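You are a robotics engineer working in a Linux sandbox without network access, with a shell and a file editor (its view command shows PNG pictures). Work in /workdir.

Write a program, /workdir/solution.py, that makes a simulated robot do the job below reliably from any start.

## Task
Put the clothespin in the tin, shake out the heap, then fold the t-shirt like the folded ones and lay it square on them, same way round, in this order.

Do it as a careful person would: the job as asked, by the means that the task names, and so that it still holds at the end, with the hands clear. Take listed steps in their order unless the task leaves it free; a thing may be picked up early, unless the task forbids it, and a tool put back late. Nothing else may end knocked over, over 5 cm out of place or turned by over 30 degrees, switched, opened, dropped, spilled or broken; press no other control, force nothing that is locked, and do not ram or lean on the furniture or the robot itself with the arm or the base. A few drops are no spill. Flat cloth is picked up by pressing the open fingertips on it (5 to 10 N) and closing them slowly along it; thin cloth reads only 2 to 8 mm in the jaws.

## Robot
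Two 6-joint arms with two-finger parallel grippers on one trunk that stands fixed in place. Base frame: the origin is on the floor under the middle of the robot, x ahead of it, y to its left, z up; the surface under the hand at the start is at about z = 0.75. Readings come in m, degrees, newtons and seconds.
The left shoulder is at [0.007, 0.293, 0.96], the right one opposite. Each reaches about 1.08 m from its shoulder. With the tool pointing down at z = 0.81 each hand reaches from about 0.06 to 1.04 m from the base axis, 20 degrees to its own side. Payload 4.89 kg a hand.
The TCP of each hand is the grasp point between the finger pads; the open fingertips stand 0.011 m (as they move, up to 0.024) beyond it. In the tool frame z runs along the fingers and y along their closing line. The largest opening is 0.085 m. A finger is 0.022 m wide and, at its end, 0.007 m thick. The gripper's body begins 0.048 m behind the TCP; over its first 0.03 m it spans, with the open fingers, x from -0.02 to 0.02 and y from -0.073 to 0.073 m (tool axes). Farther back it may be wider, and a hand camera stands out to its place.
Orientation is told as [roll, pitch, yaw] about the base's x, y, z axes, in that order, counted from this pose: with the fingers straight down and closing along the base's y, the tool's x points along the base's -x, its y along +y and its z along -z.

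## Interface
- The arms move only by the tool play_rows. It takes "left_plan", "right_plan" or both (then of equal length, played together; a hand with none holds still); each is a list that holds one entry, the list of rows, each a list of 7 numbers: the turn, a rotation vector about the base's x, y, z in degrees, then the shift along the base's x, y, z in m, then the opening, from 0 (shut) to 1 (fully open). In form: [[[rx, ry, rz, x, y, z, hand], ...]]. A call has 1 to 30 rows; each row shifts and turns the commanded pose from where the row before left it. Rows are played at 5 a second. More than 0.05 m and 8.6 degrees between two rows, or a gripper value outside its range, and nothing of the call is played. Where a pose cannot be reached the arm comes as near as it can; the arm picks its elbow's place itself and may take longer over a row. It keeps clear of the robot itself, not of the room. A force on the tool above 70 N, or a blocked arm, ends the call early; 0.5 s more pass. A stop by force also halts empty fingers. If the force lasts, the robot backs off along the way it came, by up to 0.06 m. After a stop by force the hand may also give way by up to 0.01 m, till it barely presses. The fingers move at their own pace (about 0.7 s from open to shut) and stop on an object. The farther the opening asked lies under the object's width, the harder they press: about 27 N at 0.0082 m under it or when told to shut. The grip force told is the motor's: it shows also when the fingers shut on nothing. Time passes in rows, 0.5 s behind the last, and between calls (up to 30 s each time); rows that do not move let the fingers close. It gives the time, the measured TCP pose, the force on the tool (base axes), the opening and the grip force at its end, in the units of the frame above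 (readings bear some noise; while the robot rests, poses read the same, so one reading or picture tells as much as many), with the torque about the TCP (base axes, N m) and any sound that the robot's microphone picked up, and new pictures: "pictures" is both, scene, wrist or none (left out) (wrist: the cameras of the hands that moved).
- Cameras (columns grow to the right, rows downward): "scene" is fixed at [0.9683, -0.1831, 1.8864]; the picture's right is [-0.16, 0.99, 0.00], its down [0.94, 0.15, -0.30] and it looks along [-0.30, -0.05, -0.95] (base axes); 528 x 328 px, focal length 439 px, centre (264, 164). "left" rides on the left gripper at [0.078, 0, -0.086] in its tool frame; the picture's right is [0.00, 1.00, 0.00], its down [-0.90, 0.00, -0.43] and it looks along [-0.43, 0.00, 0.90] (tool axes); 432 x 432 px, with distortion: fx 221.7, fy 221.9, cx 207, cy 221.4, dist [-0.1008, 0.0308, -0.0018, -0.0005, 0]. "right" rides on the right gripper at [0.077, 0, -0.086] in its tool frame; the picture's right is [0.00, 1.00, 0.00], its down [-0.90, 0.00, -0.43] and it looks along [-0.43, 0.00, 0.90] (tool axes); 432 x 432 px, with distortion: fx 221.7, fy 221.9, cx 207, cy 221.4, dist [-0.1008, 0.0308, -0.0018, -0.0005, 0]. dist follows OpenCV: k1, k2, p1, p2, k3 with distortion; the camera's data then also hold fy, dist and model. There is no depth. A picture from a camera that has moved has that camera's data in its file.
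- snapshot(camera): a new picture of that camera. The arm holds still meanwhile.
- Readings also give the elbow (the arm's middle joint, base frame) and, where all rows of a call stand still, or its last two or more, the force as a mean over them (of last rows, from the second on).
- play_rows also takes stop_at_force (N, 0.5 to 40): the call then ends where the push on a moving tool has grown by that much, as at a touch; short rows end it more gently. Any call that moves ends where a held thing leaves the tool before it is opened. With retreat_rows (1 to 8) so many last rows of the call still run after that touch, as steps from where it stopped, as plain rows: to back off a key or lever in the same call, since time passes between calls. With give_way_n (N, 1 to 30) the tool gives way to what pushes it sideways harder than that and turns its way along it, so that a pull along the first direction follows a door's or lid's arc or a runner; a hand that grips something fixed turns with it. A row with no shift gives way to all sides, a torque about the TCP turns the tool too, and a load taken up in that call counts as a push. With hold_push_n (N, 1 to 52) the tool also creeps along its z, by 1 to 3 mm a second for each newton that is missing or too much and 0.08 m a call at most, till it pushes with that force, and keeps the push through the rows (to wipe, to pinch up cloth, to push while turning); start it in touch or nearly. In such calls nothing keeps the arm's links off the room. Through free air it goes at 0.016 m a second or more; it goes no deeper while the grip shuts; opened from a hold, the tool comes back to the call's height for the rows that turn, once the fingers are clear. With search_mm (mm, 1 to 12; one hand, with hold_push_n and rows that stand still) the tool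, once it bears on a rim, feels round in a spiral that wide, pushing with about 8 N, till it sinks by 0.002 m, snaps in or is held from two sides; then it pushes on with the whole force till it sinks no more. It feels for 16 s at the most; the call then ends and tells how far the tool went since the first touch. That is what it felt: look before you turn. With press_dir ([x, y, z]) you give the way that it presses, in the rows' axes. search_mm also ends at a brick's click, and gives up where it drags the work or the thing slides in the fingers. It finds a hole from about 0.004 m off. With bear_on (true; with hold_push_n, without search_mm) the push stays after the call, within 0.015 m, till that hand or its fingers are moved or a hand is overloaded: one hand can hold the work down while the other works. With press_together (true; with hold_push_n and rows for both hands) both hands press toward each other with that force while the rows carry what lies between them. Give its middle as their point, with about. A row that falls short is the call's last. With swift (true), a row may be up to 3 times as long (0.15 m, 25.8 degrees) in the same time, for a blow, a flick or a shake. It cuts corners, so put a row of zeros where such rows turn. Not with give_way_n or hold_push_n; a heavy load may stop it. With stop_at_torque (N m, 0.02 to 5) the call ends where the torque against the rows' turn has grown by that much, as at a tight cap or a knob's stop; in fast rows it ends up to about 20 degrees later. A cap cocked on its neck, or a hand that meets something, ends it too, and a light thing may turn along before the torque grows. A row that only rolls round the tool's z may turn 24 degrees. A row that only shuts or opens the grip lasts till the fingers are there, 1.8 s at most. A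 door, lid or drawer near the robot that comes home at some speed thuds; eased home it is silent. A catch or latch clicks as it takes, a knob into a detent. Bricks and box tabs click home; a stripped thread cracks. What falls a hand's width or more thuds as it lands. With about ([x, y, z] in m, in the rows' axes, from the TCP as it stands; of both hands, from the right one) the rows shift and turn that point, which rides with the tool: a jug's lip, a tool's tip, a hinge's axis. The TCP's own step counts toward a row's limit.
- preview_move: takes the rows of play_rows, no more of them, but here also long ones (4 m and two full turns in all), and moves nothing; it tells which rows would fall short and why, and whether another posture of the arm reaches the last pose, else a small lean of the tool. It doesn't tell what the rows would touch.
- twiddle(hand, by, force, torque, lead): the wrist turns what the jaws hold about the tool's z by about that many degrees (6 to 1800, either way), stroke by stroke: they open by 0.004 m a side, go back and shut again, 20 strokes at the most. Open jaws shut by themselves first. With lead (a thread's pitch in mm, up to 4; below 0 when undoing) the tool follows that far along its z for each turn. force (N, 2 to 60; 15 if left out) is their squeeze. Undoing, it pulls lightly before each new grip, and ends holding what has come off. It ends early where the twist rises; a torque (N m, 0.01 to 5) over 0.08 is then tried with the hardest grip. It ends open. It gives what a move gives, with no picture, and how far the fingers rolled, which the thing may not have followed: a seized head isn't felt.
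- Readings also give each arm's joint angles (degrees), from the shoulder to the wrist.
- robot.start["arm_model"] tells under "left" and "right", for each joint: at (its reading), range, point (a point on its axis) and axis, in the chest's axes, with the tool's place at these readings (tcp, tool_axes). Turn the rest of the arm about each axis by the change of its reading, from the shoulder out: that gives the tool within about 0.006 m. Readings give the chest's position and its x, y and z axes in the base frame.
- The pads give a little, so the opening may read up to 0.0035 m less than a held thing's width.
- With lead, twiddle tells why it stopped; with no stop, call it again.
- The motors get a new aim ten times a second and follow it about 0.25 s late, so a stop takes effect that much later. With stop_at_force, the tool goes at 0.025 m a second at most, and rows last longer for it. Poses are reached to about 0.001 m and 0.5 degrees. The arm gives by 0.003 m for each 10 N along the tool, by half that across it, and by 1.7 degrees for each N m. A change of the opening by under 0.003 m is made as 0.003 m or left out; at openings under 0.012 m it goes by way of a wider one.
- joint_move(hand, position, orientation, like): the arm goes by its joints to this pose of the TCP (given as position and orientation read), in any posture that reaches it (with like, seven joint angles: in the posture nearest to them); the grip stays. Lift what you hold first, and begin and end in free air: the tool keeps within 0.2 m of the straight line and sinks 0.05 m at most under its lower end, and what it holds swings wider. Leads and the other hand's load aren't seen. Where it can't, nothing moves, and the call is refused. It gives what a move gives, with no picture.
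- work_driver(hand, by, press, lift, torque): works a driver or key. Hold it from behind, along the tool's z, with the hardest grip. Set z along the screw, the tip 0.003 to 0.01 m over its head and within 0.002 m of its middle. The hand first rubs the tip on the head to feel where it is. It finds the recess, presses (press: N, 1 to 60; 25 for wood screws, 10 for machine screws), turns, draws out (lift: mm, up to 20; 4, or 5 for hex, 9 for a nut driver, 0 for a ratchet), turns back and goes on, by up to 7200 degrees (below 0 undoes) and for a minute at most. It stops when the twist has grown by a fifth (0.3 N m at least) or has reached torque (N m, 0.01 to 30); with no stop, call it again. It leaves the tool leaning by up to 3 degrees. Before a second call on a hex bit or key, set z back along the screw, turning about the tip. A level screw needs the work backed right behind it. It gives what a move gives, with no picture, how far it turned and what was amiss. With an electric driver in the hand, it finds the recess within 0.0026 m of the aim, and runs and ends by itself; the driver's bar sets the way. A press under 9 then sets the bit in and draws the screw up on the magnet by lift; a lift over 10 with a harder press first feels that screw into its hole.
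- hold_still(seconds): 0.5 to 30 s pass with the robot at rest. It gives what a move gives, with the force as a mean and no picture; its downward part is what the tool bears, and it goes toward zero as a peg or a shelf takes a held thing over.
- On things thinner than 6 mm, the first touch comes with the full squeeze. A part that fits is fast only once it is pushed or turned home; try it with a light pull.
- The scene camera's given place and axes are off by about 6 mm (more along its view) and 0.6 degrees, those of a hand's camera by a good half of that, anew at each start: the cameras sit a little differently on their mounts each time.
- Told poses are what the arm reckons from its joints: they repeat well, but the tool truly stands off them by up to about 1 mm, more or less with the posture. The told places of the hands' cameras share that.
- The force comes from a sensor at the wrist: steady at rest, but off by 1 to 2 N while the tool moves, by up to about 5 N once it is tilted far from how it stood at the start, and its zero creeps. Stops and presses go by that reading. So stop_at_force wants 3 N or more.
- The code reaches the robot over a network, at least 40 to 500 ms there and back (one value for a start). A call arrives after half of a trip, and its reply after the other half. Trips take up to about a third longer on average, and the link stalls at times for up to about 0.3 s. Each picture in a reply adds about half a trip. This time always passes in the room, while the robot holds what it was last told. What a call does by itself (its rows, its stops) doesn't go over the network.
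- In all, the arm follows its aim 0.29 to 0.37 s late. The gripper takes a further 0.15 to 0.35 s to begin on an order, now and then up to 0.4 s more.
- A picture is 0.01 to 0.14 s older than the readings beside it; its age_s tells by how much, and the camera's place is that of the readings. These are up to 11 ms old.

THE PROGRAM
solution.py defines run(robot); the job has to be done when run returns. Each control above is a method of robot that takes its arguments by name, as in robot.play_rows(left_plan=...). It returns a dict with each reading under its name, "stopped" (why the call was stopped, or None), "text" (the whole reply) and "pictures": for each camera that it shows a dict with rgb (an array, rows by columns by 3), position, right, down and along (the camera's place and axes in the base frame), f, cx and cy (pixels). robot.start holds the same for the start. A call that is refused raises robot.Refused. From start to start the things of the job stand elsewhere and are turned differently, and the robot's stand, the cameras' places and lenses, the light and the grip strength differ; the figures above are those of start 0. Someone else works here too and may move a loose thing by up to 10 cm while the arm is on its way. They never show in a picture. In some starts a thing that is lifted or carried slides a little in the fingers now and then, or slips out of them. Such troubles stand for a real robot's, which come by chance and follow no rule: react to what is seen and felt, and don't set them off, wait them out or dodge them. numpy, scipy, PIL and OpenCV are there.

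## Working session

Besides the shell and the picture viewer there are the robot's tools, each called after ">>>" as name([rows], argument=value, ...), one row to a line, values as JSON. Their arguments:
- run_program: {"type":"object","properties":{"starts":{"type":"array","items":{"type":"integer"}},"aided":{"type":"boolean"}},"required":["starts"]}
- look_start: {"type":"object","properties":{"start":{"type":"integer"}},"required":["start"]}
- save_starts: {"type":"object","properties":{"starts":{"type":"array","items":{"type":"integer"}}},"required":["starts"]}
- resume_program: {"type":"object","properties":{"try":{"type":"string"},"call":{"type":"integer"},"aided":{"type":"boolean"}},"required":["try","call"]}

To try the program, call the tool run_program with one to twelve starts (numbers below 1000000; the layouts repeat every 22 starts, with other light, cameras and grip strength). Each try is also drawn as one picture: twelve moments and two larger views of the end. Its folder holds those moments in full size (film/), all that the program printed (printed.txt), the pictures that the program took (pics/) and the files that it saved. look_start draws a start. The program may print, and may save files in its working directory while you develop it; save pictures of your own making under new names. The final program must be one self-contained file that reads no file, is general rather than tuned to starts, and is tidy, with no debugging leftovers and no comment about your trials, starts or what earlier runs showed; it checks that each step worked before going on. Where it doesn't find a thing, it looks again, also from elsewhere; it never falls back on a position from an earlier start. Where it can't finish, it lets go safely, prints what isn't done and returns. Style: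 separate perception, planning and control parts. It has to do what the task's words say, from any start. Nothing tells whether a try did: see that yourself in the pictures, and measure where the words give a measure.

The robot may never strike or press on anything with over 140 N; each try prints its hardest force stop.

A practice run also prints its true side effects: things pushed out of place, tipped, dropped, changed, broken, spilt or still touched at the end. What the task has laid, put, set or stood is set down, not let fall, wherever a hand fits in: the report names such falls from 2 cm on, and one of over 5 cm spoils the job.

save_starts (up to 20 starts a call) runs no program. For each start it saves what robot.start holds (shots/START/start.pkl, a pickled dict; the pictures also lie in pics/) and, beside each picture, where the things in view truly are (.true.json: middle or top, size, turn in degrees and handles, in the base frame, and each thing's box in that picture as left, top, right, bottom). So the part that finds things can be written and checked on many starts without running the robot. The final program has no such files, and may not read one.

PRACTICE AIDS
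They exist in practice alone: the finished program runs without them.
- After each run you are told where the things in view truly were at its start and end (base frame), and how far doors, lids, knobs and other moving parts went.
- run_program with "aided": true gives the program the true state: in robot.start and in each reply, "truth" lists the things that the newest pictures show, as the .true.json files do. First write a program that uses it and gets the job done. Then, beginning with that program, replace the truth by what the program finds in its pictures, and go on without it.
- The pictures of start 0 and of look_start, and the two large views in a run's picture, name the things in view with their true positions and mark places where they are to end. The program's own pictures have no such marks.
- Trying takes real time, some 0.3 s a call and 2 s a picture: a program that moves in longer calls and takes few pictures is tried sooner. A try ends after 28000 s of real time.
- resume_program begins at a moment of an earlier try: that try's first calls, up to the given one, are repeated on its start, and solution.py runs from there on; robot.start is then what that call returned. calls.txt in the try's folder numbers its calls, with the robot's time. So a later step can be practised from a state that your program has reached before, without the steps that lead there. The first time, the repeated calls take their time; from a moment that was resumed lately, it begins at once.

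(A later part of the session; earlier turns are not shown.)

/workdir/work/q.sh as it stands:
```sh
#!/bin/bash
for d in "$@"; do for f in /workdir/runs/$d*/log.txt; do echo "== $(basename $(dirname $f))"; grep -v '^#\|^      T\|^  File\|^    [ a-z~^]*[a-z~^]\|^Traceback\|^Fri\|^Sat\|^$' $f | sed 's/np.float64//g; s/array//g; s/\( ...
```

```bash
cd /workdir; sed -n 520,1060p work/sol.py
```

```text
    """The poses eased into reach, or as they are if that cannot be done."""
    within = eased(hand, poses)
    return np.array(poses) if within is None else within


def straight(start, end, count):
    return start + (end - start) * np.linspace(0, 1, count + 1)[1:, None]


def rest_pose(hand, clear_of=None):
    """A place to wait, out of the way of work at the given spot."""
    y = 0.4 if clear_of is None else np.clip(SIDE[hand] * clear_of[1] + 0.55, 0.3, 0.9)
    return pose((0.52, SIDE[hand] * y), 0.3)


def plan_leg(now, goals):
    """Routes up, across and down to the goals, or None if the arms would be in each other's way."""
    routes = {}
    for hand, end in goals.items():
        start = now[hand]
        near = distance(start[:2], end[:2]) < 0.04
        first, last = (start, end) if near else (raised(start), raised(end))
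        routes[hand] = eased(hand, np.vstack([start, first, straight(first, last, 16), end]))
        if routes[hand] is None:
            return None
    room = clearances(*(Postures(hand, routes.get(hand, now[hand][None])) for hand in SIDE))
    if room.min() < min(0.01, room[0] - 0.004, room[-1] - 0.004):
        return None
    return {hand: route[1:] for hand, route in routes.items()}


def plan_travel(now, goals):
    """Yields ways to the goals as lists of legs; a hand steps aside first where that is needed."""
    def stations(hand):
        aside = [rest_pose(hand, (0, SIDE[hand] * y)) for y in (-0.15, 0.25)]
        drawn = moved(raised(now[hand]), (0, 0.25 * SIDE[hand]))
        return [goals[hand], drawn, moved(drawn, up=0.15), *aside]

    queue = [(now, [])]
    for start, legs in queue:
        last = plan_leg(start, goals)
        if last:
            yield legs + [last]
        for hand in SIDE if len(legs) < 3 else ():
            if not legs or hand not in legs[-1]:
                for station in stations(hand):
                    leg = plan_leg(start, {hand: station})
                    if leg:
                        queue.append(({**start, hand: leg[hand][-1]}, legs + [leg]))


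def thinned(start, routes):
    """The routes without the poses that a swift row can skip."""
    last, keep = dict(start), []
    count = len(next(iter(routes.values())))
    for index in range(count):
        ahead = [abs(route[min(index + 1, count - 1)] - last[hand])
                 for hand, route in routes.items()]
        needed = index in (0, count - 2, count - 1) or any(
            np.linalg.norm(change[:3]) > 0.1 or np.linalg.norm(change[3:6]) > 20
            for change in ahead)
        if needed and any(abs(routes[hand][index] - last[hand]).max() > 1e-3 for hand in routes):
            keep.append(index)
            last = {hand: route[index] for hand, route in routes.items()}
    return {hand: route[keep or [-1]] for hand, route in routes.items()}


def plan_look(target, height):
    """A hand and a pose whose camera looks at the target from as nearly above as it reaches."""
    options = []
    for hand in SIDE:
        outward = toward(heading(target - arm_base(hand)))
        shifts = np.arange(-0.3, 0.45, 0.02)
        poses = np.array([pose(target - shift * outward, height, 0, outward * np.degrees(
            np.arctan2(shift, height)) - [7, 0]) for shift in shifts])
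        poses[:, :3] += tool_frames(poses)[1].apply([0, 0, tip_lead(OPEN)] - CAMERA)
        cost = abs(shifts) + 0.1 * distance(target, arm_base(hand))
        options += [(c, hand, p) for c, p, fits in zip(cost, poses, Postures(hand, poses).fits)
                    if fits]
    return min(options, key=lambda option: option[0])[1:] if options else None


def strain(hand, spots):
    """How awkward the spots are for a hand: too far, or too near a shoulder or the trunk."""
    own, other = distance(spots, arm_base(hand)), distance(spots, arm_base(OTHER[hand]))
    excesses = ((own - 0.9) / 0.1, (0.36 - own) / 0.06, (0.3 - other) / 0.06,
                (0.26 - spots[..., 0]) / 0.05)
    return sum(np.maximum(excess, 0) ** 3 for excess in excesses)


def pair_strain(axes, first, second):
    """The strain on two hands that work at the first and the second spots (s, v) together."""
    return np.minimum(*(np.max([strain(hand, axes.at(*spot)) for spot in first], 0)
                        + np.max([strain(OTHER[hand], axes.at(*spot)) for spot in second], 0)
                        for hand in SIDE))


def cheapest(floorplan, costs):
    """Yields the sites of a {angle: cost at each spot} table, the cheapest first."""
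    angles, costs = list(costs), np.array(list(costs.values()))
    while np.isfinite(costs.min()):
        turn, *spot = np.unravel_index(costs.argmin(), costs.shape)
        site = Axes(floorplan.xy[tuple(spot)], angles[turn])
        costs[turn][distance(floorplan.xy, site.origin) < 0.02] = np.inf
        yield site


def choose_sites(floorplan, half_outline, pairs, ahead):
    """Where to lay the hem: the outline on free table, and each pair of spots easy to reach."""
    outline = half_outline + [(s, -v) for s, v in reversed(half_outline)]
    return cheapest(floorplan, {
        ahead + turn: floorplan.overlap(outline, ahead + turn) / 0.0005 + (turn / 20) ** 2
        + sum(weight * pair_strain(Axes(floorplan.xy, ahead + turn), first, second)
              for weight, first, second in pairs)
        for turn in range(-30, 31, 5)})


# A grip: the inner finger stands at the point, which lies `depth` inside the cloth's edge; the
# outer one starts beyond the edge, in the way of the heading, or turned from it by one of turns.
Grip = namedtuple("Grip", "point heading depth turns thickness", defaults=((0,), 0.0))
# A route: where the fingertips take the pinched cloth. Its yaws are headings of the grip, and
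# `keeps` tells for each pose how much of the grip's turn is added to them. The lean that the
# hand has at the pinch falls off by the share `fade` from pose to pose.
Route = namedtuple("Route", "poses keeps fade", defaults=(1 / 6,))
Move = namedtuple("Move", "grip hover touch shut carry leave")

PINCH_LEANS = (0, 10, -10, 20, -20, 28, -28, 35, -35, 42, -42, 48, -48)


def waiting_pose(hand, move):
    """Where a hand waits while the other one makes the move."""
    return rest_pose(hand, max([move.hover, *move.carry], key=lambda p: SIDE[hand] * p[1]))


def leaving(carry, gap):
    """The fingers open while they draw on along the last step, so that the pinch falls flat."""
    way = toward(heading(carry[-1] - carry[-2]))
    return [moved(carry[-1], s * way, up, gap) for s, up in
            ((0.003, 0.002), (0.006, 0.003), (0.01, 0.004), (0.03, 0.035), (0.03, 0.1))]


def pinch_options(hand, grip, route):
    """The ways in which a hand can pinch at the grip and follow the route, with their costs."""
    choices = sorted(((turn / 25) ** 2 + (lean / 25) ** 2 + 2 * (1 - slant), turn, lean, flip, slant)
                     for turn in grip.turns for lean in PINCH_LEANS for flip in (90, -90)
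                     for slant in ((1, 0) if route.poses[:, LEAN].any() else (1,)))
    gap = grip.depth + 0.016
    for cost, turn, lean, flip, slant in choices:
        outward = grip.heading + turn
        yaw = unwound(hand, grip.point, outward + flip)
        height = grip.thickness + 0.011 * abs(np.sin(np.radians(lean)))
        shut = pose(grip.point, height, yaw, lean * toward(outward + 90), 0)
        touch = moved(shut, toward(outward) * gap / 2, gap=gap)
        if not Postures(hand, np.array([touch, shut])).fits.all():
            continue
        carry = route.poses.copy()
        carry[:, YAW] += yaw - outward + turn * route.keeps
        carry[:, LEAN] *= slant
        shares = np.maximum(1 - route.fade * np.arange(1, len(carry) + 1), 0)
        carry[:, LEAN] += np.outer(shares, shut[LEAN])
        leave = leaving(carry, grip.depth + 0.003)
        poses = eased(hand, [moved(touch, up=0.08), touch, shut, *carry, *leave])
        if poses is not None:
            move = Move(grip, poses[0], touch, shut, poses[3:-len(leave)], poses[-len(leave):])
            cost += (distance(move.carry[:, LEAN], carry[:, LEAN]).max() / 50) ** 2
            yield cost, move, Postures(hand, poses)


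def plan_pinches(tasks, orders=None, count=8, room=0.005):
    """Shares out one or two (grip, route) tasks; yields (cost, {hand: move}), the best first."""
    def shared(order):
        bias = sum(0.3 * distance(task[0].point, arm_base(h)) for h, task in zip(order, tasks))
        options = [list(itertools.islice(pinch_options(hand, *task), 30))
                   for hand, task in zip(order, tasks)]
        for choice in sorted(itertools.product(*options), key=lambda c: sum(o[0] for o in c)):
            costs, moves, postures = zip(*choice)
            if len(moves) == 1 or clearances(*postures).min() > room:
                yield bias + sum(costs), dict(zip(order, moves))

    orders = orders or itertools.permutations(SIDE, len(tasks))
    return itertools.islice(heapq.merge(*map(shared, orders), key=lambda plan: plan[0]), count)


def fold_route(grip, crease, landing):
    """An arc that takes the grip over to its mirror image; the crease's s points to the grip.

    The arc's top is flat and low, so that the sleeves cannot swing out under the cloth.
    """
    radius, along = crease.local(grip.point)
    shares = np.linspace(0, 1, 7)[1:]
    poses = [pose(crease.at(radius * np.cos(np.pi * t), along),
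                  0.004 + (landing - 0.004) * t + min(0.75 * radius * np.sin(np.pi * t), 0.068),
                  grip.heading, 30 * t * toward(crease.angle), 0) for t in shares]
    return Route(np.array(poses), 1 - 2 * shares)


def lay_route(grip, site, v, outward, profile, slack=0.0):
    """Up from the grip, then along the site through the profile's (s, height, lean)."""
    yaw = grip.heading + wrap(outward - grip.heading)
    poses = [pose(site.at(s, v), height, yaw, lean * toward(site.angle), 0)
             for s, height, lean in profile]
    poses[0][:2] = site.at(profile[0][0], v - np.sign(v) * slack / 2)
    lift = pose(grip.point, 0.06, grip.heading, gap=0)
    rise = straight(lift, poses[0], 4)[:3]
    rise[:, 2] += (poses[0][2] - lift[2]) * np.array([0.2, 0.25, 0.2])
    return Route(np.vstack([lift, rise, poses]), np.r_[1, 0.75, 0.5, 0.25, np.zeros(len(poses))])


HANG = 4    # the pose of a lay route at which the cloth hangs free

# The shirt is laid out twice. Hung from the sleeves and drawn forward, it shows its hem;
# hung from the hem and drawn back, it lies flat. Outlines and spots are (s, v) from the hem.
SLEEVE_SPAN = 0.38
SLEEVE_PROFILE = [(0.0, 0.43, 0), (-0.1, 0.33, 0), (-0.09, 0.26, 0), (0.07, 0.07, 0),
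                  (0.22, 0.02, 0)]
SLEEVE_OUTLINE = [(-0.08, 0.17), (0.1, 0.17), (0.16, 0.238), (0.24, 0.238)]
SLEEVE_SPOTS = [(1, [(-0.1, 0.2), (0.22, 0.2)], [(-0.1, -0.2), (0.22, -0.2)])]
FLAT_OUTLINE = [(-0.015, 0.09), (-0.005, 0.165), (0.23, 0.165), (0.29, 0.225), (0.34, 0.22),
                (0.42, 0.15)]
FLAT_SPOTS = [(1, [(0.03, 0.145), (0.4, 0.145)], [(0.03, -0.145), (0.4, -0.145)]),
              (0.3, [(0.03, 0.135)], [(0.31, 0.195), (0.31, -0.01)]),
              (0.3, [(0.03, -0.135)], [(0.31, -0.195), (0.31, 0.01)]),
              (2, [(0.39, 0.07), (-0.025, 0.07)], [(0.39, -0.07), (-0.025, -0.07)])]


def hem_profile(far):
    return [(0.3, 0.46, 0), (far, 0.42, 0), (0.33, 0.31, 0), (0.19, 0.17, 5), (0.1, 0.075, 15),
            (0.03, 0.014, 25)]


def corner_grip(points, corner, depth=0.036):
    outward = corner_heading(points, corner)
    return Grip(corner - depth * toward(outward), outward, depth, (0, 15, -15, 30, -30, 45, -45),
                0.002)


def plan_hang_by_ends(points, ends, floorplan):
    """Two ends of the cloth go up, and it is drawn out on the free part of the table."""
    grips = [corner_grip(points, end) for end in sorted(ends, key=lambda end: -end[1])]
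    slack = max(0.02, SLEEVE_SPAN - 0.04 - distance(grips[0].point, grips[1].point))
    sites = choose_sites(floorplan, SLEEVE_OUTLINE, SLEEVE_SPOTS, 0)
    for site, count in zip(sites, (16, 8, 4, 4, 2, 2, 2, 2)):
        tasks = [(grip, lay_route(grip, site, side * SLEEVE_SPAN / 2, site.angle + side * 90,
                                  SLEEVE_PROFILE, slack)) for grip, side in zip(grips, (1, -1))]
        yield from plan_pinches(tasks, [("left", "right")], count)


def plan_tug(points, floorplan):
    """One hand pulls an end toward the free table, so that the other hand can get at it."""
    goal = next(choose_sites(floorplan, SLEEVE_OUTLINE, SLEEVE_SPOTS, 0)).at(0.05)
    for end in sorted(far_ends(points), key=lambda end: distance(end, goal)):
        grip = corner_grip(points, end)
        way = toward(heading(goal - grip.point))
        poses = [pose(grip.point + s * way, 0.02, grip.heading, gap=0) for s in (0.02, 0.14, 0.27)]
        for hand in sorted(SIDE, key=lambda hand: strain(hand, grip.point)):
            yield from plan_pinches([(grip, Route(np.array(poses), np.ones(3)))], [(hand,)], 4)


def plan_take_off(points, pile, top, floorplan):
    """One hand lifts the shirt off the pile by a corner and draws it out on the free table."""
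    goal = next(choose_sites(floorplan, SLEEVE_OUTLINE, SLEEVE_SPOTS, 0)).at(0.08)
    way = toward(heading(goal - pile.centre))
    for turn in (45, -45, 0, 135, -135, 90, -90, 180):
        grip = corner_grip(points, outermost(points, pile.angle + turn))
        beyond = pile.beyond(grip.point)
        if not -0.005 < beyond < 0.06:
            grip = grip._replace(thickness=0.004 + top * (beyond < 0))
            stations = ((grip.point, 0.12), (grip.point, 0.42), (goal - 0.05 * way, 0.42),
                        (goal - 0.05 * way, 0.3), (goal + 0.12 * way, 0.03))
            poses = [pose(spot, height, grip.heading, gap=0) for spot, height in stations]
            yield from plan_pinches([(grip, Route(np.array(poses), np.ones(5)))], count=3)


def suits_folding(site):
    """Whether both hands could do the cross fold there, with some room to spare."""
    strip = Box(site.at(0.215), site.angle, 0.43, 0.175)
    return any(plan_cross_fold(strip.points(), strip, 0.235, 0.015))


def hands_for_side_folds(site):
    """How many hands could work on the left and on the right side fold there, added up."""
    plans = (plan_side_fold(np.array([site.at(s, side * v) for s, v in FLAT_OUTLINE]), site, side,
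                            0.08) for side in (1, -1))
    return sum(len(next(plan, (0, {}))[1]) for plan in plans)


def plan_hang_by_hem(hem, corners, face_up, floorplan):
    """The hem goes up by its corners, and the shirt is laid flat on its face."""
    grips = [Grip(corner + Axes(np.zeros(2), hem.angle).at(0.03, -side * 0.016), hem.angle + 180,
                  0.03, tuple(-side * turn for turn in (0, 15, 30, 45)))
             for corner, side in zip(corners, (1, -1))]
    half = distance(grips[0].point, grips[1].point) / 2
    sides = (-1, 1) if face_up else (1, -1)
    for ahead in (0, 180):
        order = [("left" if side * toward(ahead)[0] > 0 else "right") for side in sides]
        sites = itertools.islice(choose_sites(floorplan, FLAT_OUTLINE, FLAT_SPOTS, ahead), 100)
        sites = itertools.islice(filter(suits_folding, sites), 8)
        for site in sorted(sites, key=hands_for_side_folds, reverse=True):
            for far in (0.47, 0.44, 0.41, 0.38):
                outward = site.angle + (0 if face_up else 180)
                tasks = [(grip, lay_route(grip, site, side * half, outward, hem_profile(far), 0.02))
                         for grip, side in zip(grips, sides)]
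                yield from plan_pinches(tasks, [order], 3)


def plan_side_fold(points, body, side, half_width):
    """What lies beyond the half width on this side of the body's axes is turned in."""
    crease = Axes(body.at(0, side * half_width), body.angle + side * 90)
    flap = points[crease.local(points)[0] > 0.012]
    corner, cuff = (outermost(flap, crease.angle + side * turn) for turn in (60, -15))
    inward, up = -toward(crease.angle), toward(body.angle)
    grips = [Grip(corner + 0.027 * inward + 0.022 * up, crease.angle, 0.027,
                  tuple(side * turn for turn in (0, 15, 30, 45, -15))),
             Grip(cuff + 0.029 * inward, crease.angle, 0.029, (0, 15, -15, 30, -30))]
    if distance(corner, cuff) < 0.1 or crease.local(corner)[0] < 0.04:
        grips = grips[1:]
    tasks = [(grip, fold_route(grip, crease, 0.016)) for grip in grips]
    if len(tasks) > 1:
        yield from plan_pinches(tasks)
    yield from plan_pinches(tasks[:1])


def plan_cross_fold(points, strip, length, room=0.0):
    """The shoulders go over onto the hem, so that the chest lies on top at this length."""
    crease = Axes(strip.axes.at(strip.length / 2 - length - 0.008), strip.angle)
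    s, v = strip.axes.local(points)
    edges = edges_across(s, v, [strip.length / 2 - 0.045])[::-1, 0]

    def task(side, edge):
        across = side * (min(side * edge, strip.width / 2) - 0.022)
        top = s[abs(v - across) < 0.006].max()
        grip = Grip(strip.axes.at(top - 0.028, across), strip.angle, 0.028,
                    tuple(side * turn for turn in (0, 15, 30, 45, 60)), 0.002)
        return grip, fold_route(grip, crease, 0.022)

    return plan_pinches(list(map(task, (1, -1), edges)), count=12, room=room)


def plan_twist(packet, goal):
    """A hand and the poses in which its open fingertips turn the packet round to the goal."""
    turn = 1.04 * wrap(goal.angle - packet.angle)
    options = []
    for hand, flip, by in itertools.product(SIDE, (90, -90), (turn, turn - np.sign(turn) * 374)):
        yaw = unwound(hand, packet.centre, packet.angle + flip)
        start, end = pose(packet.centre, 0, yaw, gap=0.08), pose(goal.centre, 0, yaw + by, gap=0.08)
        poses = np.vstack([start, straight(start, end, 6)])
        poses[1:, :2] = np.vstack([straight(start, end, 4), end, end])[:, :2]
        postures = Postures(hand, poses)
        if postures.fits.all() and (abs(np.diff(postures.roll)) < 180).all():
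            cost = (abs(by) / 90 + abs(postures.roll).max() / 200
                    + 2 * distance(goal.centre, arm_base(hand)))
            options.append((cost, hand, poses))
    if not options:
        raise Trouble("no hand can turn the folded shirt")
    return min(options, key=lambda option: option[0])[1:]


# The packet is peeled up by its fold and brushed down on the pile: (s, height, lean) of the grips.
PEEL_PROFILE = [(0.0, 0.04, 5), (0.02, 0.1, 8), (0.07, 0.18, 8), (0.1, 0.27, 8)]
STACK_PROFILE = [(0.19, 0.228, 8), (0.19, 0.2, 8), (0.12, 0.15, 8), (0.045, 0.07, 10),
                 (0, 0.02, 25)]


def plan_stacking(packet, level, pile, top, room=0.0):
    """The hands lift the packet by the corners of its fold and lay it on the pile, collar first."""
    depth = 0.035
    source = Axes(packet.axes.at(depth - packet.length / 2), packet.angle)
    target = Axes(pile.axes.at(depth - 0.007 - packet.length / 2),
                  packet.angle + wrap(pile.angle - packet.angle))

    def task(side):
        v = side * (packet.width / 2 - 0.025)
        grip = Grip(source.at(0, v), source.angle + 180, depth,
                    (0, -20 * side), level + 0.004)
        up, down = ([pose(axes.at(s, v), base + height, axes.angle + 180,
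                          lean * toward(axes.angle), 0) for s, height, lean in profile]
                    for axes, base, profile in ((source, level, PEEL_PROFILE),
                                                (target, top, STACK_PROFILE)))
        poses = np.vstack([up, straight(up[-1], down[0], 3), down[1:]])
        return grip, Route(poses, np.ones(len(poses)), 0)

    return plan_pinches([task(1), task(-1)], [("left", "right")], 12, room)


def choose_stacking(floorplan, packet, pile, top, room):
    """Where the packet and the pile should lie side by side, so that both hands reach them."""
    def suits(source, level, target, turns):
        return all(any(all(distance(move.carry[:, LEAN], 0).max() < 45 for move in moves.values())
                       for _, moves in plan_stacking(
                           source, level, target._replace(angle=target.angle + turn), top, room))
                   for turn in turns)

    side = np.sign(pile.axes.local(packet.centre)[1])
    ring = [0.14 * toward(angle) for angle in range(0, 360, 30)]
    cost = (floorplan.overlap(ring, 0) / 0.0005 + (distance(floorplan.xy, packet.centre) / 0.1) ** 2
            + 3 * pair_strain(Axes(floorplan.xy, pile.angle), [(-0.12, 0.07), (0, 0.07)],
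                              [(-0.12, -0.07), (0, -0.07)]))
    aside = side * pile.axes.local(floorplan.xy)[1]
    for shift, angle in itertools.product(np.arange(0, 0.45, 0.04), (pile.angle, 0)):
        drawn = pile._replace(centre=Axes(pile.centre, angle).at(0, side * shift))
        costs = {pile.angle: np.where(aside > max(shift + 0.24, 0.28), cost, np.inf)}
        turns = (6, -6) if shift else (0,)    # a pile that is pushed also turns a little
        sites = itertools.islice(cheapest(floorplan, costs), 12 * suits(drawn, top, drawn, turns))
        for site in sites:
            turned = packet._replace(centre=site.origin, angle=site.angle)
            if suits(turned, 0, drawn, turns):
                return turned, drawn
    raise Trouble("there is no place where both hands reach the shirt and the pile")


def plan_push(pile, goal):
    """A hand and the poses in which its open fingers push the pile's side till it is at the goal."""
    face = goal.angle + 90 * np.sign(goal.axes.local(2 * goal.centre - pile.centre)[1])
    way, flank = toward(face), pile.width / 2 + 0.01
    hands = sorted(SIDE, key=lambda hand: distance(pile.centre + goal.centre, 2 * arm_base(hand)))
    for hand, lean, flip in itertools.product(hands, (25, 15), (0, 180)):
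        start = pose(pile.centre - (flank + 0.025) * way, 0.01,
                     unwound(hand, pile.centre, face + flip), lean * way)
        end = moved(start, goal.centre - pile.centre + 0.025 * way)
        poses = eased(hand, [moved(start, -0.02 * way, 0.1), start, *straight(start, end, 4),
                             moved(end, -0.025 * way), moved(end, -0.04 * way, 0.1)])
        if poses is not None:
            return hand, poses
    raise Trouble("no hand can push the pile")


def plan_peg(peg, tin):
    """A hand, its pose round the peg, and its pose with the peg lying along the tin."""
    options = []
    for hand, flip, lean in itertools.product(SIDE, (0, 180), (0, 10, -10, 20, -20, 30, -30)):
        yaw = unwound(hand, peg.centre, peg.angle + flip)
        turn = wrap(tin.angle - yaw, 180)
        for twist in (turn, turn - np.sign(turn) * 180):
            take = pose(peg.centre, 0.003 + 0.011 * abs(np.sin(np.radians(lean))), yaw,
                        lean * toward(yaw), 0.05)
            put = pose(tin.centre, take[2] - TABLE + 0.006, yaw + twist,
                       lean * toward(yaw + twist), 0)
            path = np.vstack([take, straight(moved(take, up=0.06), moved(put, up=0.06), 4), put])
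            postures = Postures(hand, path)
            if postures.fits.all() and (abs(np.diff(postures.roll)) < 180).all():
                cost = abs(lean) / 10 + abs(twist) / 90 + distance(tin.centre, arm_base(hand))
                options.append((cost + abs(yaw) / 200, hand, take, put))
    if not options:
        raise Trouble("no hand reaches both the clothespin and the tin")
    return min(options, key=lambda option: option[0])[1:]


# ------------------------------------------------------------------------------------- control

GIVE = 0.00043    # how far a hand that presses on the table gives for each newton
FLAP = [(0.07, 0), (0.07, 0), (-0.07, 0), (-0.07, 0)] * 3 + [(0, 0)] * 5
BOUNCE = [(0, -0.09), (0, -0.09), (0, 0), (0, 0)] * 2


class Arms:
    """Plays routes on the robot and keeps track of where the hands were sent."""

    def __init__(self, robot):
        self.robot = robot
        self.reply = robot.start
        self.sent = {hand: self.measured(hand, self.opening(hand)) for hand in SIDE}

    def opening(self, hand):
        return min(self.reply[hand + "_opening"], OPEN)

    def force(self, hand):
        return np.array(self.reply[hand + "_force"])

    def measured(self, hand, gap):
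        turn = Rotation.from_euler("xyz", self.reply[hand + "_orientation"], degrees=True)
        along = turn.apply([0, 0, -1])
        lean = toward(heading(along)) * np.degrees(np.arccos(np.clip(-along[2], -1, 1)))
        level = Rotation.from_rotvec([-lean[1], lean[0], 0], degrees=True) * turn
        tip = self.reply[hand + "_position"] + along * tip_lead(gap)
        yaw = unwound(hand, tip[:2], heading(level.apply([1, 0, 0])))
        return np.r_[tip, yaw, lean, gap]

    def view(self, hand):
        picture = self.robot.snapshot(camera=hand)["pictures"][hand]
        return View(picture, self.opening(hand))

    def rows(self, routes, step, turn):
        """Each hand's poses from where it was sent, cut into steps, and the rows between them."""
        paths = {hand: [self.sent[hand]] for hand in routes}
        for stage in zip(*routes.values()):
            changes = [abs(end - paths[hand][-1]) for hand, end in zip(routes, stage)]
            angle = max(np.linalg.norm(change[3:6]) for change in changes)
            shift = max(np.linalg.norm(change[:3]) + 0.2 * change[GAP] for change in changes)
            count = max(1, int(np.ceil(max(angle / turn, (shift + 0.0004 * angle) / step))))
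            for hand, end in zip(routes, stage):
                paths[hand].extend(straight(paths[hand][-1], end, count))
        rows = {}
        for hand, path in paths.items():
            path = np.array(path)
            tcp, turns = tool_frames(path)
            rows[hand] = np.c_[(turns[1:] * turns[:-1].inv()).as_rotvec(degrees=True),
                               np.diff(tcp, axis=0), np.clip(path[1:, GAP] / OPEN, 0, 1)]
        return paths, rows

    def previews_well(self, routes):
        """Whether the robot's own preview finds every pose of the routes in reach."""
        rows = self.rows(routes, 1.0, 150)[1]
        plans = {hand + "_plan": [hand_rows[:30].tolist()] for hand, hand_rows in rows.items()}
        return "fall short" not in self.robot.preview_move(**plans)["text"]

    def first_in_reach(self, plans):
        """The moves of the first plan that previews well, or None."""
        for _, moves in plans:
            routes = {hand: [rest_pose(hand), move.hover, move.shut, *move.carry, *move.leave[-2:]]
                      for hand, move in moves.items()}
            for hand, route in list(routes.items()):
                away = waiting_pose(OTHER[hand], moves[hand])
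                routes.setdefault(OTHER[hand], [rest_pose(OTHER[hand])] + [away] * len(route[1:]))
            if self.previews_well(routes):
                return moves
        return None

    def follow(self, routes, step=0.045, turn=8.0, **options):
        """Takes the hands through their poses together; tells whether they got to the end."""
        paths, rows = self.rows(routes, step, turn)
        if step > 0.05:
            options["swift"] = True
        for first in range(0, max(map(len, rows.values())), 30):
            plans = {hand + "_plan": [r[first:first + 30].tolist()] for hand, r in rows.items()}
            self.reply = self.robot.play_rows(**plans, pictures="none", **options)
            arrived = not self.reply["stopped"]
            for hand, path in paths.items():
                aim = path[min(first + 30, len(path) - 1)]
                now = self.measured(hand, aim[GAP])
                arrived &= distance(now[:3], aim[:3]) < 0.015
                pressing = arrived and self.force(hand)[2] > 2.5
                self.sent[hand] = aim if pressing else now
            if not arrived:
                return False
        return True

    def draw(self, routes, step=0.045):
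        """Follows the routes to their ends, even if something slips from the fingers on the way."""
        for _ in range(4):
            if self.follow(routes, step):
                return
```

```bash
cd /workdir; sed -n 1060,1700p work/sol.py
```

```text
                return
            if "left the tool" not in (self.reply["stopped"] or ""):
                break
            misses = sum(distance(np.array(route)[:, :3], self.sent[hand][:3])
                         for hand, route in routes.items())
            routes = {hand: route[misses.argmin():] for hand, route in routes.items()}
        raise Trouble("the hands were held up")

    def travel(self, goals):
        """Takes both empty hands through free air to their goals."""
        for _ in range(3):
            for legs in itertools.islice(plan_travel(self.sent, goals), 12):
                now, routes = dict(self.sent), {hand: [] for hand in SIDE}
                for leg in legs:
                    leg = thinned(now, leg)
                    count = max(map(len, leg.values()))
                    for hand in SIDE:
                        routes[hand].extend(leg.get(hand, [now[hand]] * count))
                        now[hand] = routes[hand][-1]
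                if self.previews_well(routes):
                    if self.follow(routes, 0.12, 22):
                        return
                    break
        raise Trouble("the hands cannot get there")

    def approach(self, hand, goal):
        self.travel({hand: goal, OTHER[hand]: rest_pose(OTHER[hand], goal)})

    def look(self, target, height):
        plan = plan_look(target, height)
        if not plan:
            raise Trouble("no camera gets a view of the spot")
        hand, goal = plan
        self.travel({hand: goal, OTHER[hand]: rest_pose(OTHER[hand], target)})
        return self.view(hand)

    def feel_height(self, spot):
        """Touches down on the spot and gives its height over the table."""
        poses = np.array([pose(spot, height) for height in (0.11, 0)])
        hand = min(SIDE, key=lambda hand: (eased(hand, poses) is None,
                                           distance(spot, arm_base(hand))))
        above, below = nudged(hand, poses)
        self.approach(hand, above)
        self.follow({hand: [below]}, stop_at_force=4)
        height = self.measured(hand, OPEN)[2] - TABLE
        self.draw({hand: [above]})
        return height

    def slide(self, hand, poses):
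        """Presses the open fingertips on the cloth and takes it along through the poses."""
        self.approach(hand, moved(poses[0], up=0.08))
        self.draw({hand: [moved(poses[0], up=up) for up in (0.02, 0.008, 0.002)]})
        up = 0.002 + np.clip((self.force(hand)[2] - 10) * GIVE, -0.006, 0.015)
        self.draw({hand: moved(poses, up=up)})
        self.draw({hand: [moved(self.sent[hand], up=0.08)]})

    def push(self, hand, poses):
        """Comes down with care at the second pose, then goes through the others."""
        self.approach(hand, poses[0])
        if not self.follow({hand: poses[1:2]}, stop_at_force=6):
            raise Trouble("there is no room for the fingers beside the pile")
        self.draw({hand: poses[2:]}, 0.025)

    def holds(self, hand):
        return self.sent[hand][GAP] == 0 and self.opening(hand) > 0.0009

    def pinch(self, moves, least=0.0012):
        """Presses the open fingertips on the cloth and sweeps the outer one in."""
        goals = {hand: move.hover for hand, move in moves.items()}
        for hand, move in moves.items():
            goals.setdefault(OTHER[hand], waiting_pose(OTHER[hand], move))
        self.travel(goals)
        if not all(shows_edge(self.view(hand), move.grip) for hand, move in moves.items()):
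            raise Trouble("the cloth is no longer where it was")
        empty = dict(moves)
        for attempt in range(3):
            inward = {hand: -0.004 * attempt * toward(move.grip.heading)
                      for hand, move in empty.items()}
            self.draw({hand: [moved(move.touch, inward[hand], up) for up in (0.015, 0.005, 0)]
                       for hand, move in empty.items()})
            routes = {}
            for hand, move in empty.items():
                up = np.clip((self.force(hand)[2] - 6.5 - 2 * attempt) * GIVE, -0.003, 0.01)
                routes[hand] = straight(moved(move.touch, inward[hand], up),
                                        moved(move.shut, inward[hand], up + 0.001), 3)
            self.draw(routes)
            empty = {hand: move for hand, move in empty.items()
                     if self.opening(hand) < (0.0012 if attempt else least)}
            if not empty:
                return
            self.draw({hand: [moved(move.touch, inward[hand], up) for up in (0.008, 0.02)]
                       for hand, move in empty.items()})
        raise Trouble("the fingers do not get hold of the cloth")

    def carry(self, routes, step=0.04):
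        if not self.follow(routes, step) or not all(map(self.holds, routes)):
            raise Trouble("the load slipped or the hands were held up")

    def pull_taut(self):
        """Parts the hands till the cloth between them pulls, then eases off; gives the span."""
        way = toward(heading(self.sent["left"] - self.sent["right"]))
        more = (0.52 - distance(self.sent["left"][:2], self.sent["right"][:2])) / 2
        self.follow({hand: [moved(self.sent[hand], SIDE[hand] * more * way)] for hand in SIDE},
                    stop_at_force=3)
        self.draw({hand: [moved(self.sent[hand], -SIDE[hand] * 0.01 * way)] for hand in SIDE})
        return distance(self.sent["left"][:2], self.sent["right"][:2])

    def shake(self, strokes):
        """Shakes the hanging cloth; the strokes are (forward, upward) from where the hands are."""
        way = toward(heading(self.sent["left"] - self.sent["right"]) - 90)
        self.follow({hand: nudged(hand, [moved(self.sent[hand], s * way, up) for s, up in strokes])
                     for hand in SIDE}, 0.145, 22)

    def let_go(self):
        """Sets down whatever the hands hold and lifts them clear."""
        full = list(filter(self.holds, SIDE))
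        if full:
            self.follow({hand: [moved(self.sent[hand], up=TABLE + 0.015 - self.sent[hand][2])]
                         for hand in full}, stop_at_force=6)
        self.follow({hand: [moved(self.sent[hand], up=0.003, gap=0.04)] * 2
                     + [raised(self.sent[hand], 0.04)] for hand in SIDE})


# ----------------------------------------------------------------------------------------- job

class Job:
    LOOKOUTS = [(0.6, 0.0), (0.6, -0.45), (0.6, 0.45), (0.4, -0.3), (0.4, 0.6), (0.85, -0.3),
                (0.85, 0.3), (0.7, -0.75), (0.7, 0.75), (0.4, 0.1)]

    def __init__(self, robot):
        self.arms = Arms(robot)
        self.views = [View(picture, self.arms.opening(camera) if camera in SIDE else None)
                      for camera, picture in robot.start["pictures"].items()]
        self.pile = self.pile_home = self.pile_top = self.floorplan = None
        self.shirt_at = self.collar = None
        self.hangs = []

    def locate(self, name, finder, height, near=None, colour=None):
        """Finds a thing and measures it from above; gives what was found and that view."""
        def middle(found):
            return found.centre if isinstance(found, Box) else found.mean(0)

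        def sightings():
            if near is not None:
                yield near
            recent = self.views[:-7:-1]
            lookouts = ([self.look(np.array(spot), 0.55)] for spot in self.LOOKOUTS)
            for views in itertools.chain([recent], lookouts):
                for view in views:
                    found = finder(view, view.middle(), 0.7)
                    if found is not None:
                        yield middle(found)
                for view in views if colour else ():
                    yield from (spot for spot in glimpses(view, *colour)
                                if all(distance(spot, other) > 0.1 for other in tried))

        tried = []
        for spot in sightings():
            tried.append(spot)
            for rise in (0, 0.1):
                if not plan_look(spot, height + rise):
                    break
                view = self.look(spot, height + rise)
                found = finder(view, spot, 0.42)
                if found is not None and (rise or distance(middle(found), spot) < 0.08):
                    return found, view
                spot = spot if found is None else middle(found)
        raise Trouble(name + " is nowhere to be seen")

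    def look(self, spot, height):
        self.views.append(self.arms.look(spot, height))
        return self.views[-1]

    def see_peg(self, near=None):
        return self.locate("the clothespin", find_peg, 0.33, near)[0]

    def see_tin(self, near=None):
        return self.locate("the tin", find_tin, 0.33, near, (Chart.tin, 0.003))

    def see_pile(self, near=None):
        return self.locate("the pile", find_pile, 0.38, near, (Chart.pile, 0.012))[0]

    def see_shirt(self, height=0.52, level=0.002):
        points, view = self.locate("the t-shirt", functools.partial(find_shirt, height=level),
                                   height, self.shirt_at, (Chart.shirt, 0.01))
        self.shirt_at = points.mean(0)
        return points, view

    def attempt(self, step, tries):
        """Repeats a step till it gives a result; after trouble the hands let go first."""
        reason = "it does not work out"
        for _ in range(tries):
            try:
                result = step()
                if result:
                    return result
            except (Trouble, ValueError, self.arms.robot.Refused) as trouble:
                print("trouble:", trouble)
                reason = trouble
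                self.arms.let_go()
        raise Trouble(reason)

    def put_peg_in_tin(self):
        arms = self.arms
        tin, view = self.see_tin()
        if shows_peg_in(view, tin):
            return True
        peg = self.see_peg()
        for _ in range(4):
            hand, take, put = plan_peg(peg, tin)
            arms.approach(hand, moved(take, up=0.09, gap=OPEN))
            expected, peg = peg, find_peg(arms.view(hand), peg.centre, 0.2)
            if peg is None:
                peg = self.see_peg(expected.centre)
            elif distance(peg.centre, expected.centre) < 0.015:
                break
        else:
            raise Trouble("the clothespin does not stay in its place")
        take[:2] = peg.centre
        arms.follow({hand: [moved(take, up=0.025)]})
        arms.follow({hand: [take]}, stop_at_force=8)
        arms.follow({hand: [moved(take, gap=0)]})
        if not 0.01 < arms.opening(hand) < 0.025:
            raise Trouble("the fingers missed the clothespin")
        arms.carry({hand: nudged(hand, [moved(take, up=0.055, gap=0), moved(put, up=0.2)])})
        tin = find_tin(arms.view(hand), tin.centre, 0.25) or tin
        put[:2] = tin.centre
        put[YAW] += wrap(tin.angle - put[YAW], 180)
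        arms.carry({hand: [moved(put, up=0.06), moved(put, up=0.035)]})
        arms.follow({hand: [moved(put, up=-0.002)]}, stop_at_force=5)
        arms.follow({hand: [moved(arms.sent[hand], gap=0.032)]})
        arms.follow({hand: [moved(put, up=0.08, gap=0.032)]})
        tin, view = self.see_tin(tin.centre)
        return shows_peg_in(view, tin)

    def survey(self):
        """Measures the pile and maps the free table between it and the heap."""
        first = len(self.views)
        self.pile = self.see_pile()
        self.pile_top = self.arms.feel_height(self.pile.centre)
        print("pile", self.pile, self.pile_top)
        self.see_shirt(0.45)
        between = self.shirt_at + np.outer((0.6, 0.3), self.pile.centre - self.shirt_at)
        for spot in (*between + (0.2, 0), between.mean(0)):
            self.look(spot, 0.5)
        self.floorplan = Floorplan(self.views[first:], between.mean(0))
        return True

    def hang_and_lay(self, moves, strokes):
        """Lifts the pinched cloth, shakes it out and draws it down on the table."""
        arms = self.arms
        arms.draw({hand: move.carry[:HANG + 1] for hand, move in moves.items()}, 0.04)
        left, right = (moves[hand].carry[-1, :2] for hand in SIDE)
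        taut = 0
        if all(map(arms.holds, SIDE)):
            taut = arms.pull_taut() - distance(left, right)
        if all(map(arms.holds, SIDE)):
            arms.shake(strokes)

        def parted(hand, poses, wider):
            shift = np.multiply.outer(toward(heading(left - right)), SIDE[hand] * wider / 2)
            return nudged(hand, poses + np.pad(shift.T, ((0, 0), (0, 5))))

        lays = {hand: move.carry[HANG + 1:] for hand, move in moves.items()}
        wider = np.full(len(lays["left"]), taut if all(map(arms.holds, SIDE)) else -0.1)
        wider[-1] = min(wider[-1], 0.03)
        self.shirt_at = np.mean([lay[[-3, -1], :2] for lay in lays.values()], (0, 1))
        arms.draw({hand: parted(hand, lay, wider) for hand, lay in lays.items()}, 0.048)
        arms.draw({hand: parted(hand, move.leave, wider[-1:]) for hand, move in moves.items()})

    def move_cloth(self, plans):
        moves = self.arms.first_in_reach(plans)
        if not moves:
            raise Trouble("the hands do not reach the cloth")
        self.arms.pinch(moves)
        self.arms.draw({hand: move.carry for hand, move in moves.items()}, 0.035)
        self.arms.draw({hand: move.leave for hand, move in moves.items()})

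    def open_out(self):
        """Gives the shirt's box and points if it lies flat on its face; else works toward that."""
        points, view = self.see_shirt(level=self.level() + 0.002)
        if (self.pile.beyond(points) < 0).mean() > 0.1:
            self.move_cloth(plan_take_off(points, self.pile, self.pile_top, self.floorplan))
            return None
        found = find_hem(points)
        print("area", area(points), "hem", found and found[0])
        if found and (self.hangs[-1:] != ["hem"] or area(points) > 0.112):
            hem, *corners = found
            body = fit_box(points, hem.angle, (0.08, 0.52))
            face_up = area(points) > 0.112 and find_print(view, points) is not None
            again = self.hangs.count("hem")
            print("body", body, area(points) / body.length / body.width, face_up)
            if not face_up and lies_flat(points, body, max(0.99 - 0.01 * again, 0.95)):
                return body, points
            kind, strokes = "hem", FLAP + BOUNCE if again % 2 else BOUNCE
            plans = plan_hang_by_hem(hem, corners, face_up, self.floorplan)
        else:
            ends, again = far_ends(points), self.hangs.count("ends")
            if again >= 2:
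                ends[again % 2] = third_end(points, ends)
            kind, strokes = "ends", FLAP
            plans = plan_hang_by_ends(points, ends, self.floorplan)
        moves = self.arms.first_in_reach(plans)
        if moves:
            self.arms.pinch(moves, 0.0018)
            self.hangs.append(kind)
            self.hang_and_lay(moves, strokes)
        else:
            self.move_cloth(plan_tug(points, self.floorplan))
        return None

    def fold_side(self, body, points, side):
        """Turns in one side with its sleeve; gives the points that the shirt covers then."""
        half_width = self.pile.width / 2 - 0.009
        for tolerance in (0.014, 0.014, 0.018, 0.022):
            self.move_cloth(plan_side_fold(points, body.axes, side, half_width))
            points, _ = self.see_shirt(level=0.008)
            bulge = np.percentile(side * body.axes.local(points)[1], 99.7) - half_width
            print("bulge", bulge)
            if bulge < tolerance:
                return points
        raise Trouble("a side does not stay folded")

    def fold(self):
        body, points = self.attempt(self.open_out, 12)
        self.hangs = []
        for side in (1, -1):
            points = self.fold_side(body, points, side)
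        strip = fit_box(points, body.angle)
        print("strip", strip, area(points) / strip.length / strip.width)
        if abs(strip.width + 0.01 - self.pile.width) > 0.032 or strip.length < body.length - 0.03:
            raise Trouble("the sides are not folded straight")
        self.move_cloth(plan_cross_fold(points, strip, self.pile.length + 0.004))
        self.shirt_at, self.collar = strip.axes.at(-0.12), strip.angle + 180

    def level(self):
        """The height of what the shirt lies on."""
        return self.pile_top if self.pile.beyond(self.shirt_at) < 0 else 0.0

    def see_packet(self):
        """The box of the folded shirt and its untidiness; it has to lie chest up, fit to lift."""
        points, view = self.see_shirt(0.4, self.level() + 0.018)
        chest = find_print(view, points)
        if chest is not None:
            packet = fit_packet(points, chest, self.collar)
            flaw = untidiness(points, packet, self.pile)
            print("packet", packet, area(points) / packet.length / packet.width,
                  np.percentile(packet.beyond(points), 99.9), flaw)
            if flaw < 1.7:
                return packet, flaw
        raise Trouble("the t-shirt is not folded neatly")

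    def shift_pile(self, goal):
        """Pushes the pile to the goal, with the shirt if that lies on it, and finds it again."""
        self.pile_home = self.pile_home or self.pile
        loaded, offset = self.level() > 0, self.pile.centre - self.shirt_at
        self.arms.push(*plan_push(self.pile, goal))
        if loaded:
            self.shirt_at = goal.centre
            self.see_shirt(0.4, self.pile_top + 0.018)
            self.pile = self.pile._replace(centre=self.shirt_at + offset)
        else:
            self.pile = self.see_pile(goal.centre)

    def restore_pile(self):
        """Pushes the pile back if it was drawn nearer; tells whether it is in its place."""
        def away():
            return self.pile_home and distance(self.pile.centre, self.pile_home.centre) > 0.028

        if away():
            self.shift_pile(self.pile_home)
        return not away()

    def line_up(self):
        """Turns the packet and draws the pile nearer till both hands can stack; gives the moves."""
        for room in (0.008, 0.008, 0.016, 0.024, 0.024):
            packet, _ = self.see_packet()
            pile = self.pile = self.see_pile(self.pile.centre)
            print("pile", pile)
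            if abs(wrap(packet.angle - pile.angle)) < 15:
                moves = self.arms.first_in_reach(plan_stacking(packet, 0, pile, self.pile_top))
                if moves:
                    return moves
            turned, drawn = choose_stacking(self.floorplan, packet, pile, self.pile_top, room)
            if misfit(packet, turned) > 0.015:
                self.shirt_at, self.collar = turned.centre, turned.angle
                self.arms.slide(*plan_twist(packet, turned))
            if misfit(pile, drawn) > 0.015:
                self.shift_pile(drawn)
        raise Trouble("the hands do not reach both the t-shirt and the pile")

    def transfer(self, moves):
        """Lifts the packet onto the pile; if it slips, it is laid back on the table instead."""
        arms = self.arms
        arms.pinch(moves, 0.003)
        lifted = len(PEEL_PROFILE) + 2
        try:
            arms.carry({hand: move.carry[:lifted] for hand, move in moves.items()}, 0.03)
        except Trouble:
            arms.draw({hand: move.carry[len(PEEL_PROFILE) - 1::-1] for hand, move in moves.items()})
            raise
        self.shirt_at = self.pile.centre
        arms.draw({hand: move.carry[lifted:] for hand, move in moves.items()}, 0.03)
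        arms.draw({hand: move.leave for hand, move in moves.items()})

    def stack(self):
        """Lays the packet on the pile, and lifts it again if it is neat but does not lie square."""
        if not self.level():
            self.transfer(self.line_up())
        for lifts_left in (2, 1, 0):
            packet, flaw = self.see_packet()
            print("misfit", misfit(packet, self.pile))
            if flaw > 1.05 or not self.level():
                break
            if misfit(packet, self.pile) < (0.023 if lifts_left else 0.026):
                return True
            plans = plan_stacking(packet, self.pile_top, self.pile, self.pile_top)
            moves = lifts_left and self.arms.first_in_reach(plans)
            if moves:
                self.transfer(moves)
        raise Trouble("the t-shirt does not lie neatly on the pile")

    def fold_and_stack(self):
        self.restore_pile()
        self.fold()
        return self.attempt(self.stack, 2)

    def withdraw(self):
        self.arms.travel({hand: rest_pose(hand) for hand in SIDE})
        return True


def run(robot):
    job = Job(robot)

    def done(name, step, tries):
        try:
            return job.attempt(step, tries)
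        except (Trouble, robot.Refused) as trouble:
            print(f"Not done: {name} ({trouble}).")
            return False

    shirt = "shaking out, folding and stacking the t-shirt"
    if not done("putting the clothespin in the tin", job.put_peg_in_tin, 6):
        print(f"Not done: {shirt}.")
    elif done(shirt, job.survey, 3):
        done(shirt, job.fold_and_stack, 5)
        done("pushing the pile back to its place", job.restore_pile, 3)
    done("taking the hands clear", job.withdraw, 2)
```

```bash
cd /workdir; ls runs/049_start233 runs/049_start233/film; cat work/lg.sh work/qq.sh; cat work/harness.py; sh work/qq.sh 049 | head -40
```

```text
runs/049_start233:
calls.txt
film
film.png
log.txt
pics
printed.txt
sol_copy.txt
solution.py

runs/049_start233/film:
00_0s.png
01_17s.png
02_34s.png
03_46s.png
04_69s.png
05_94s.png
06_115s.png
07_137s.png
08_166s.png
09_190s.png
10_228s.png
11_255s.png
#!/bin/bash
# lg.sh run first last [T pattern]
awk -v a=$2 -v b=$3 '/^#[0-9]+/{n=substr($1,2)+0} n>=a&&n<=b' /workdir/runs/$1*/log.txt | grep -v 'preview w[0-9.]* every row' | sed 's/np.float64//g; s/array//g; s/\(\.[0-9][0-9][0-9][0-9]\)[0-9]*/\1/g; s/, /,/g; s/ w[0-9]* n/ n/' | awk -v p="${4:-NONE}" '!/^      T/ || $0 ~ p' | cut -c1-${W:-230}
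#!/bin/bash
/workdir/work/q.sh "$@" | grep -v "stopped in row\|draw<slide" | sed 's/centre=//; s/angle=//; s/length=//; s/width=//; s/origin=//; s/Box//; s/Axes//; s/[()]//g; s/  \* //' | cut -c1-150
import sys, time, os, traceback, builtins, re, shutil
import numpy as np
import sol
np.set_printoptions(suppress=True,precision=3,linewidth=200)
def log(*a):
    with open('log.txt','a') as f: builtins.print(*a,file=f)
def start_no():
    m=re.search(r'start(\d+)',os.getcwd()); return int(m.group(1)) if m else -1
CAP=[300]
class Cap(BaseException): pass
class Proxy:
    def __init__(s,r): s._r=r; s._n=0; s.start=r.start; s.Refused=r.Refused; s._t0=time.time(); s.truth={}; s._seen={}
    def __getattr__(s,name):
        f=getattr(s._r,name)
        def call(**kw):
            t=time.time(); s._n+=1
            if s._n>CAP[0]: raise Cap()
            who='<'.join(fr.name for fr in traceback.extract_stack()[::-1][1:5] if fr.name not in('follow','<genexpr>','<lambda>','attempt','sightings'))
            try: r=f(**kw)
            except s.Refused as e: log('#%d REFUSED'%s._n,who,e); raise
            if name=='play_rows':
                hs=[h for h in('left','right') if h+'_plan' in kw]
                log('#%d %.1f w%.0f n%d'%(s._n,r['t'],time.time()-t,len(kw[hs[0]+'_plan'][0])),who,*['%s %s %s F%s o%.4f'%(h[0].upper(),np.round(r[h+'_position'],3).tolist(),np.round(r[h+'_orientation']).astype(int).tolist(),r[h+'_force'],r[h+'_opening']) for h in hs],'STOP '+r['stopped'] if r['stopped'] else '')
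                for l in r['text'].split('\n'):
                    if (':' not in l[:28] or 'reach' in l or l.startswith('sound')) and 'allow a turn' not in l and l.strip(): log('      >',l[:230])
            elif name=='preview_move': log('#%d preview w%.1f'%(s._n,time.time()-t),r['text'][:600].replace('\n',' | '))
            else: log('#%d'%s._n,name,kw,who)
            for x in r.get('truth') or []:
                k=x['name']
                if k=='folded t-shirt' and x['centre'][2]<0.77: k='lower'
                s.truth[k]=x
                if k=='blue t-shirt': d=(x['own_corners'],'neck',x['neck'],'open',x['lies_open'],'top',x['top_z'],'box',x['corners'])
                elif k in('clothespin','tin','folded t-shirt','lower'): d=(x['centre'],x['yaw'])
                else: continue
                if s._seen.get(k)!=d: s._seen[k]=d; log('      T',k,*d)
            return r
        return call
def launch(robot,fn):
    shutil.copy('/workdir/work/sol.py','sol_copy.txt'); sol.print=lambda *a: log('  *',*a)
    p=Proxy(robot); log(time.ctime())
    try:
        for k,v in eval(open('/workdir/work/variants.txt').read()).get(start_no(),{}).items(): setattr(sol,k,v); log('  * set',k,v)
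    except FileNotFoundError: pass
    try: fn(p)
    except Cap: log('  * CAPPED')
    except Exception: log(traceback.format_exc())
    log('END',time.ctime(),'wall %.0f'%(time.time()-p._t0))
== 049_start233
pile [ 0.593, -0.555], 7.391, 0.231, 0.193 0.041
area 0.029 hem None
area 0.102 hem [ 0.473, -0.085], 350
body [ 0.613, -0.112], 349.012, 0.296, 0.327 1.051 False
area 0.141 hem [ 0.493, -0.167], 4
body [ 0.699, -0.15 ], 5.116, 0.427, 0.322 1.024 False
bulge 0.012
bulge -0.012
strip [ 0.697, -0.137], 4.705, 0.431, 0.177 0.987
packet [ 0.548, -0.148], 185.964, 0.225, 0.181 0.976 0.006 0.529
pile [ 0.593, -0.555], 7.431, 0.231, 0.193
packet [ 0.591, -0.129], 4.404, 0.223, 0.178 0.977 0.004 0.659
pile [ 0.577, -0.471], 12.225, 0.231, 0.194
packet [ 0.583, -0.472], 10.536, 0.224, 0.195 0.972 0.008 0.589
misfit 0.011
END Sat Dec 26 00:46:36 2026 wall 934
== 049_start234
pile [ 0.447, -0.474], 3.857, 0.226, 0.188 0.041
area 0.029 hem None
area 0.089 hem [ 0.406, -0.116], 356
body [ 0.529, -0.124], 356.143, 0.263, 0.319 1.059 False
area 0.137 hem [ 0.347, -0.135], 4
body [ 0.553, -0.116], 3.930, 0.417, 0.316 1.039 False
bulge -0.003
bulge -0.001
strip [ 0.552, -0.117], 4.236, 0.424, 0.165 0.983
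packet [ 0.411, -0.114], -163.698, 0.189, 0.169 0.993 0.001 1.521
pile [ 0.447, -0.474], 3.772, 0.226, 0.188
packet [ 0.455, -0.106], 6.170, 0.193, 0.169 0.989 0.002 1.374
pile [ 0.438, -0.358], 8.672, 0.227, 0.189
packet [ 0.447, -0.365], 4.763, 0.204, 0.179 0.960 0.004 0.936
misfit 0.024
packet [ 0.444, -0.363], 6.600, 0.207, 0.180 0.968 0.005 0.829
misfit 0.017
END Sat Dec 26 00:48:18 2026 wall 1070
== 049_start235
trouble: the load slipped or the hands were held up
trouble: the fingers missed the clothespin
pile [ 0.596, -0.34 ], 8.942, 0.232, 0.194 0.042
```

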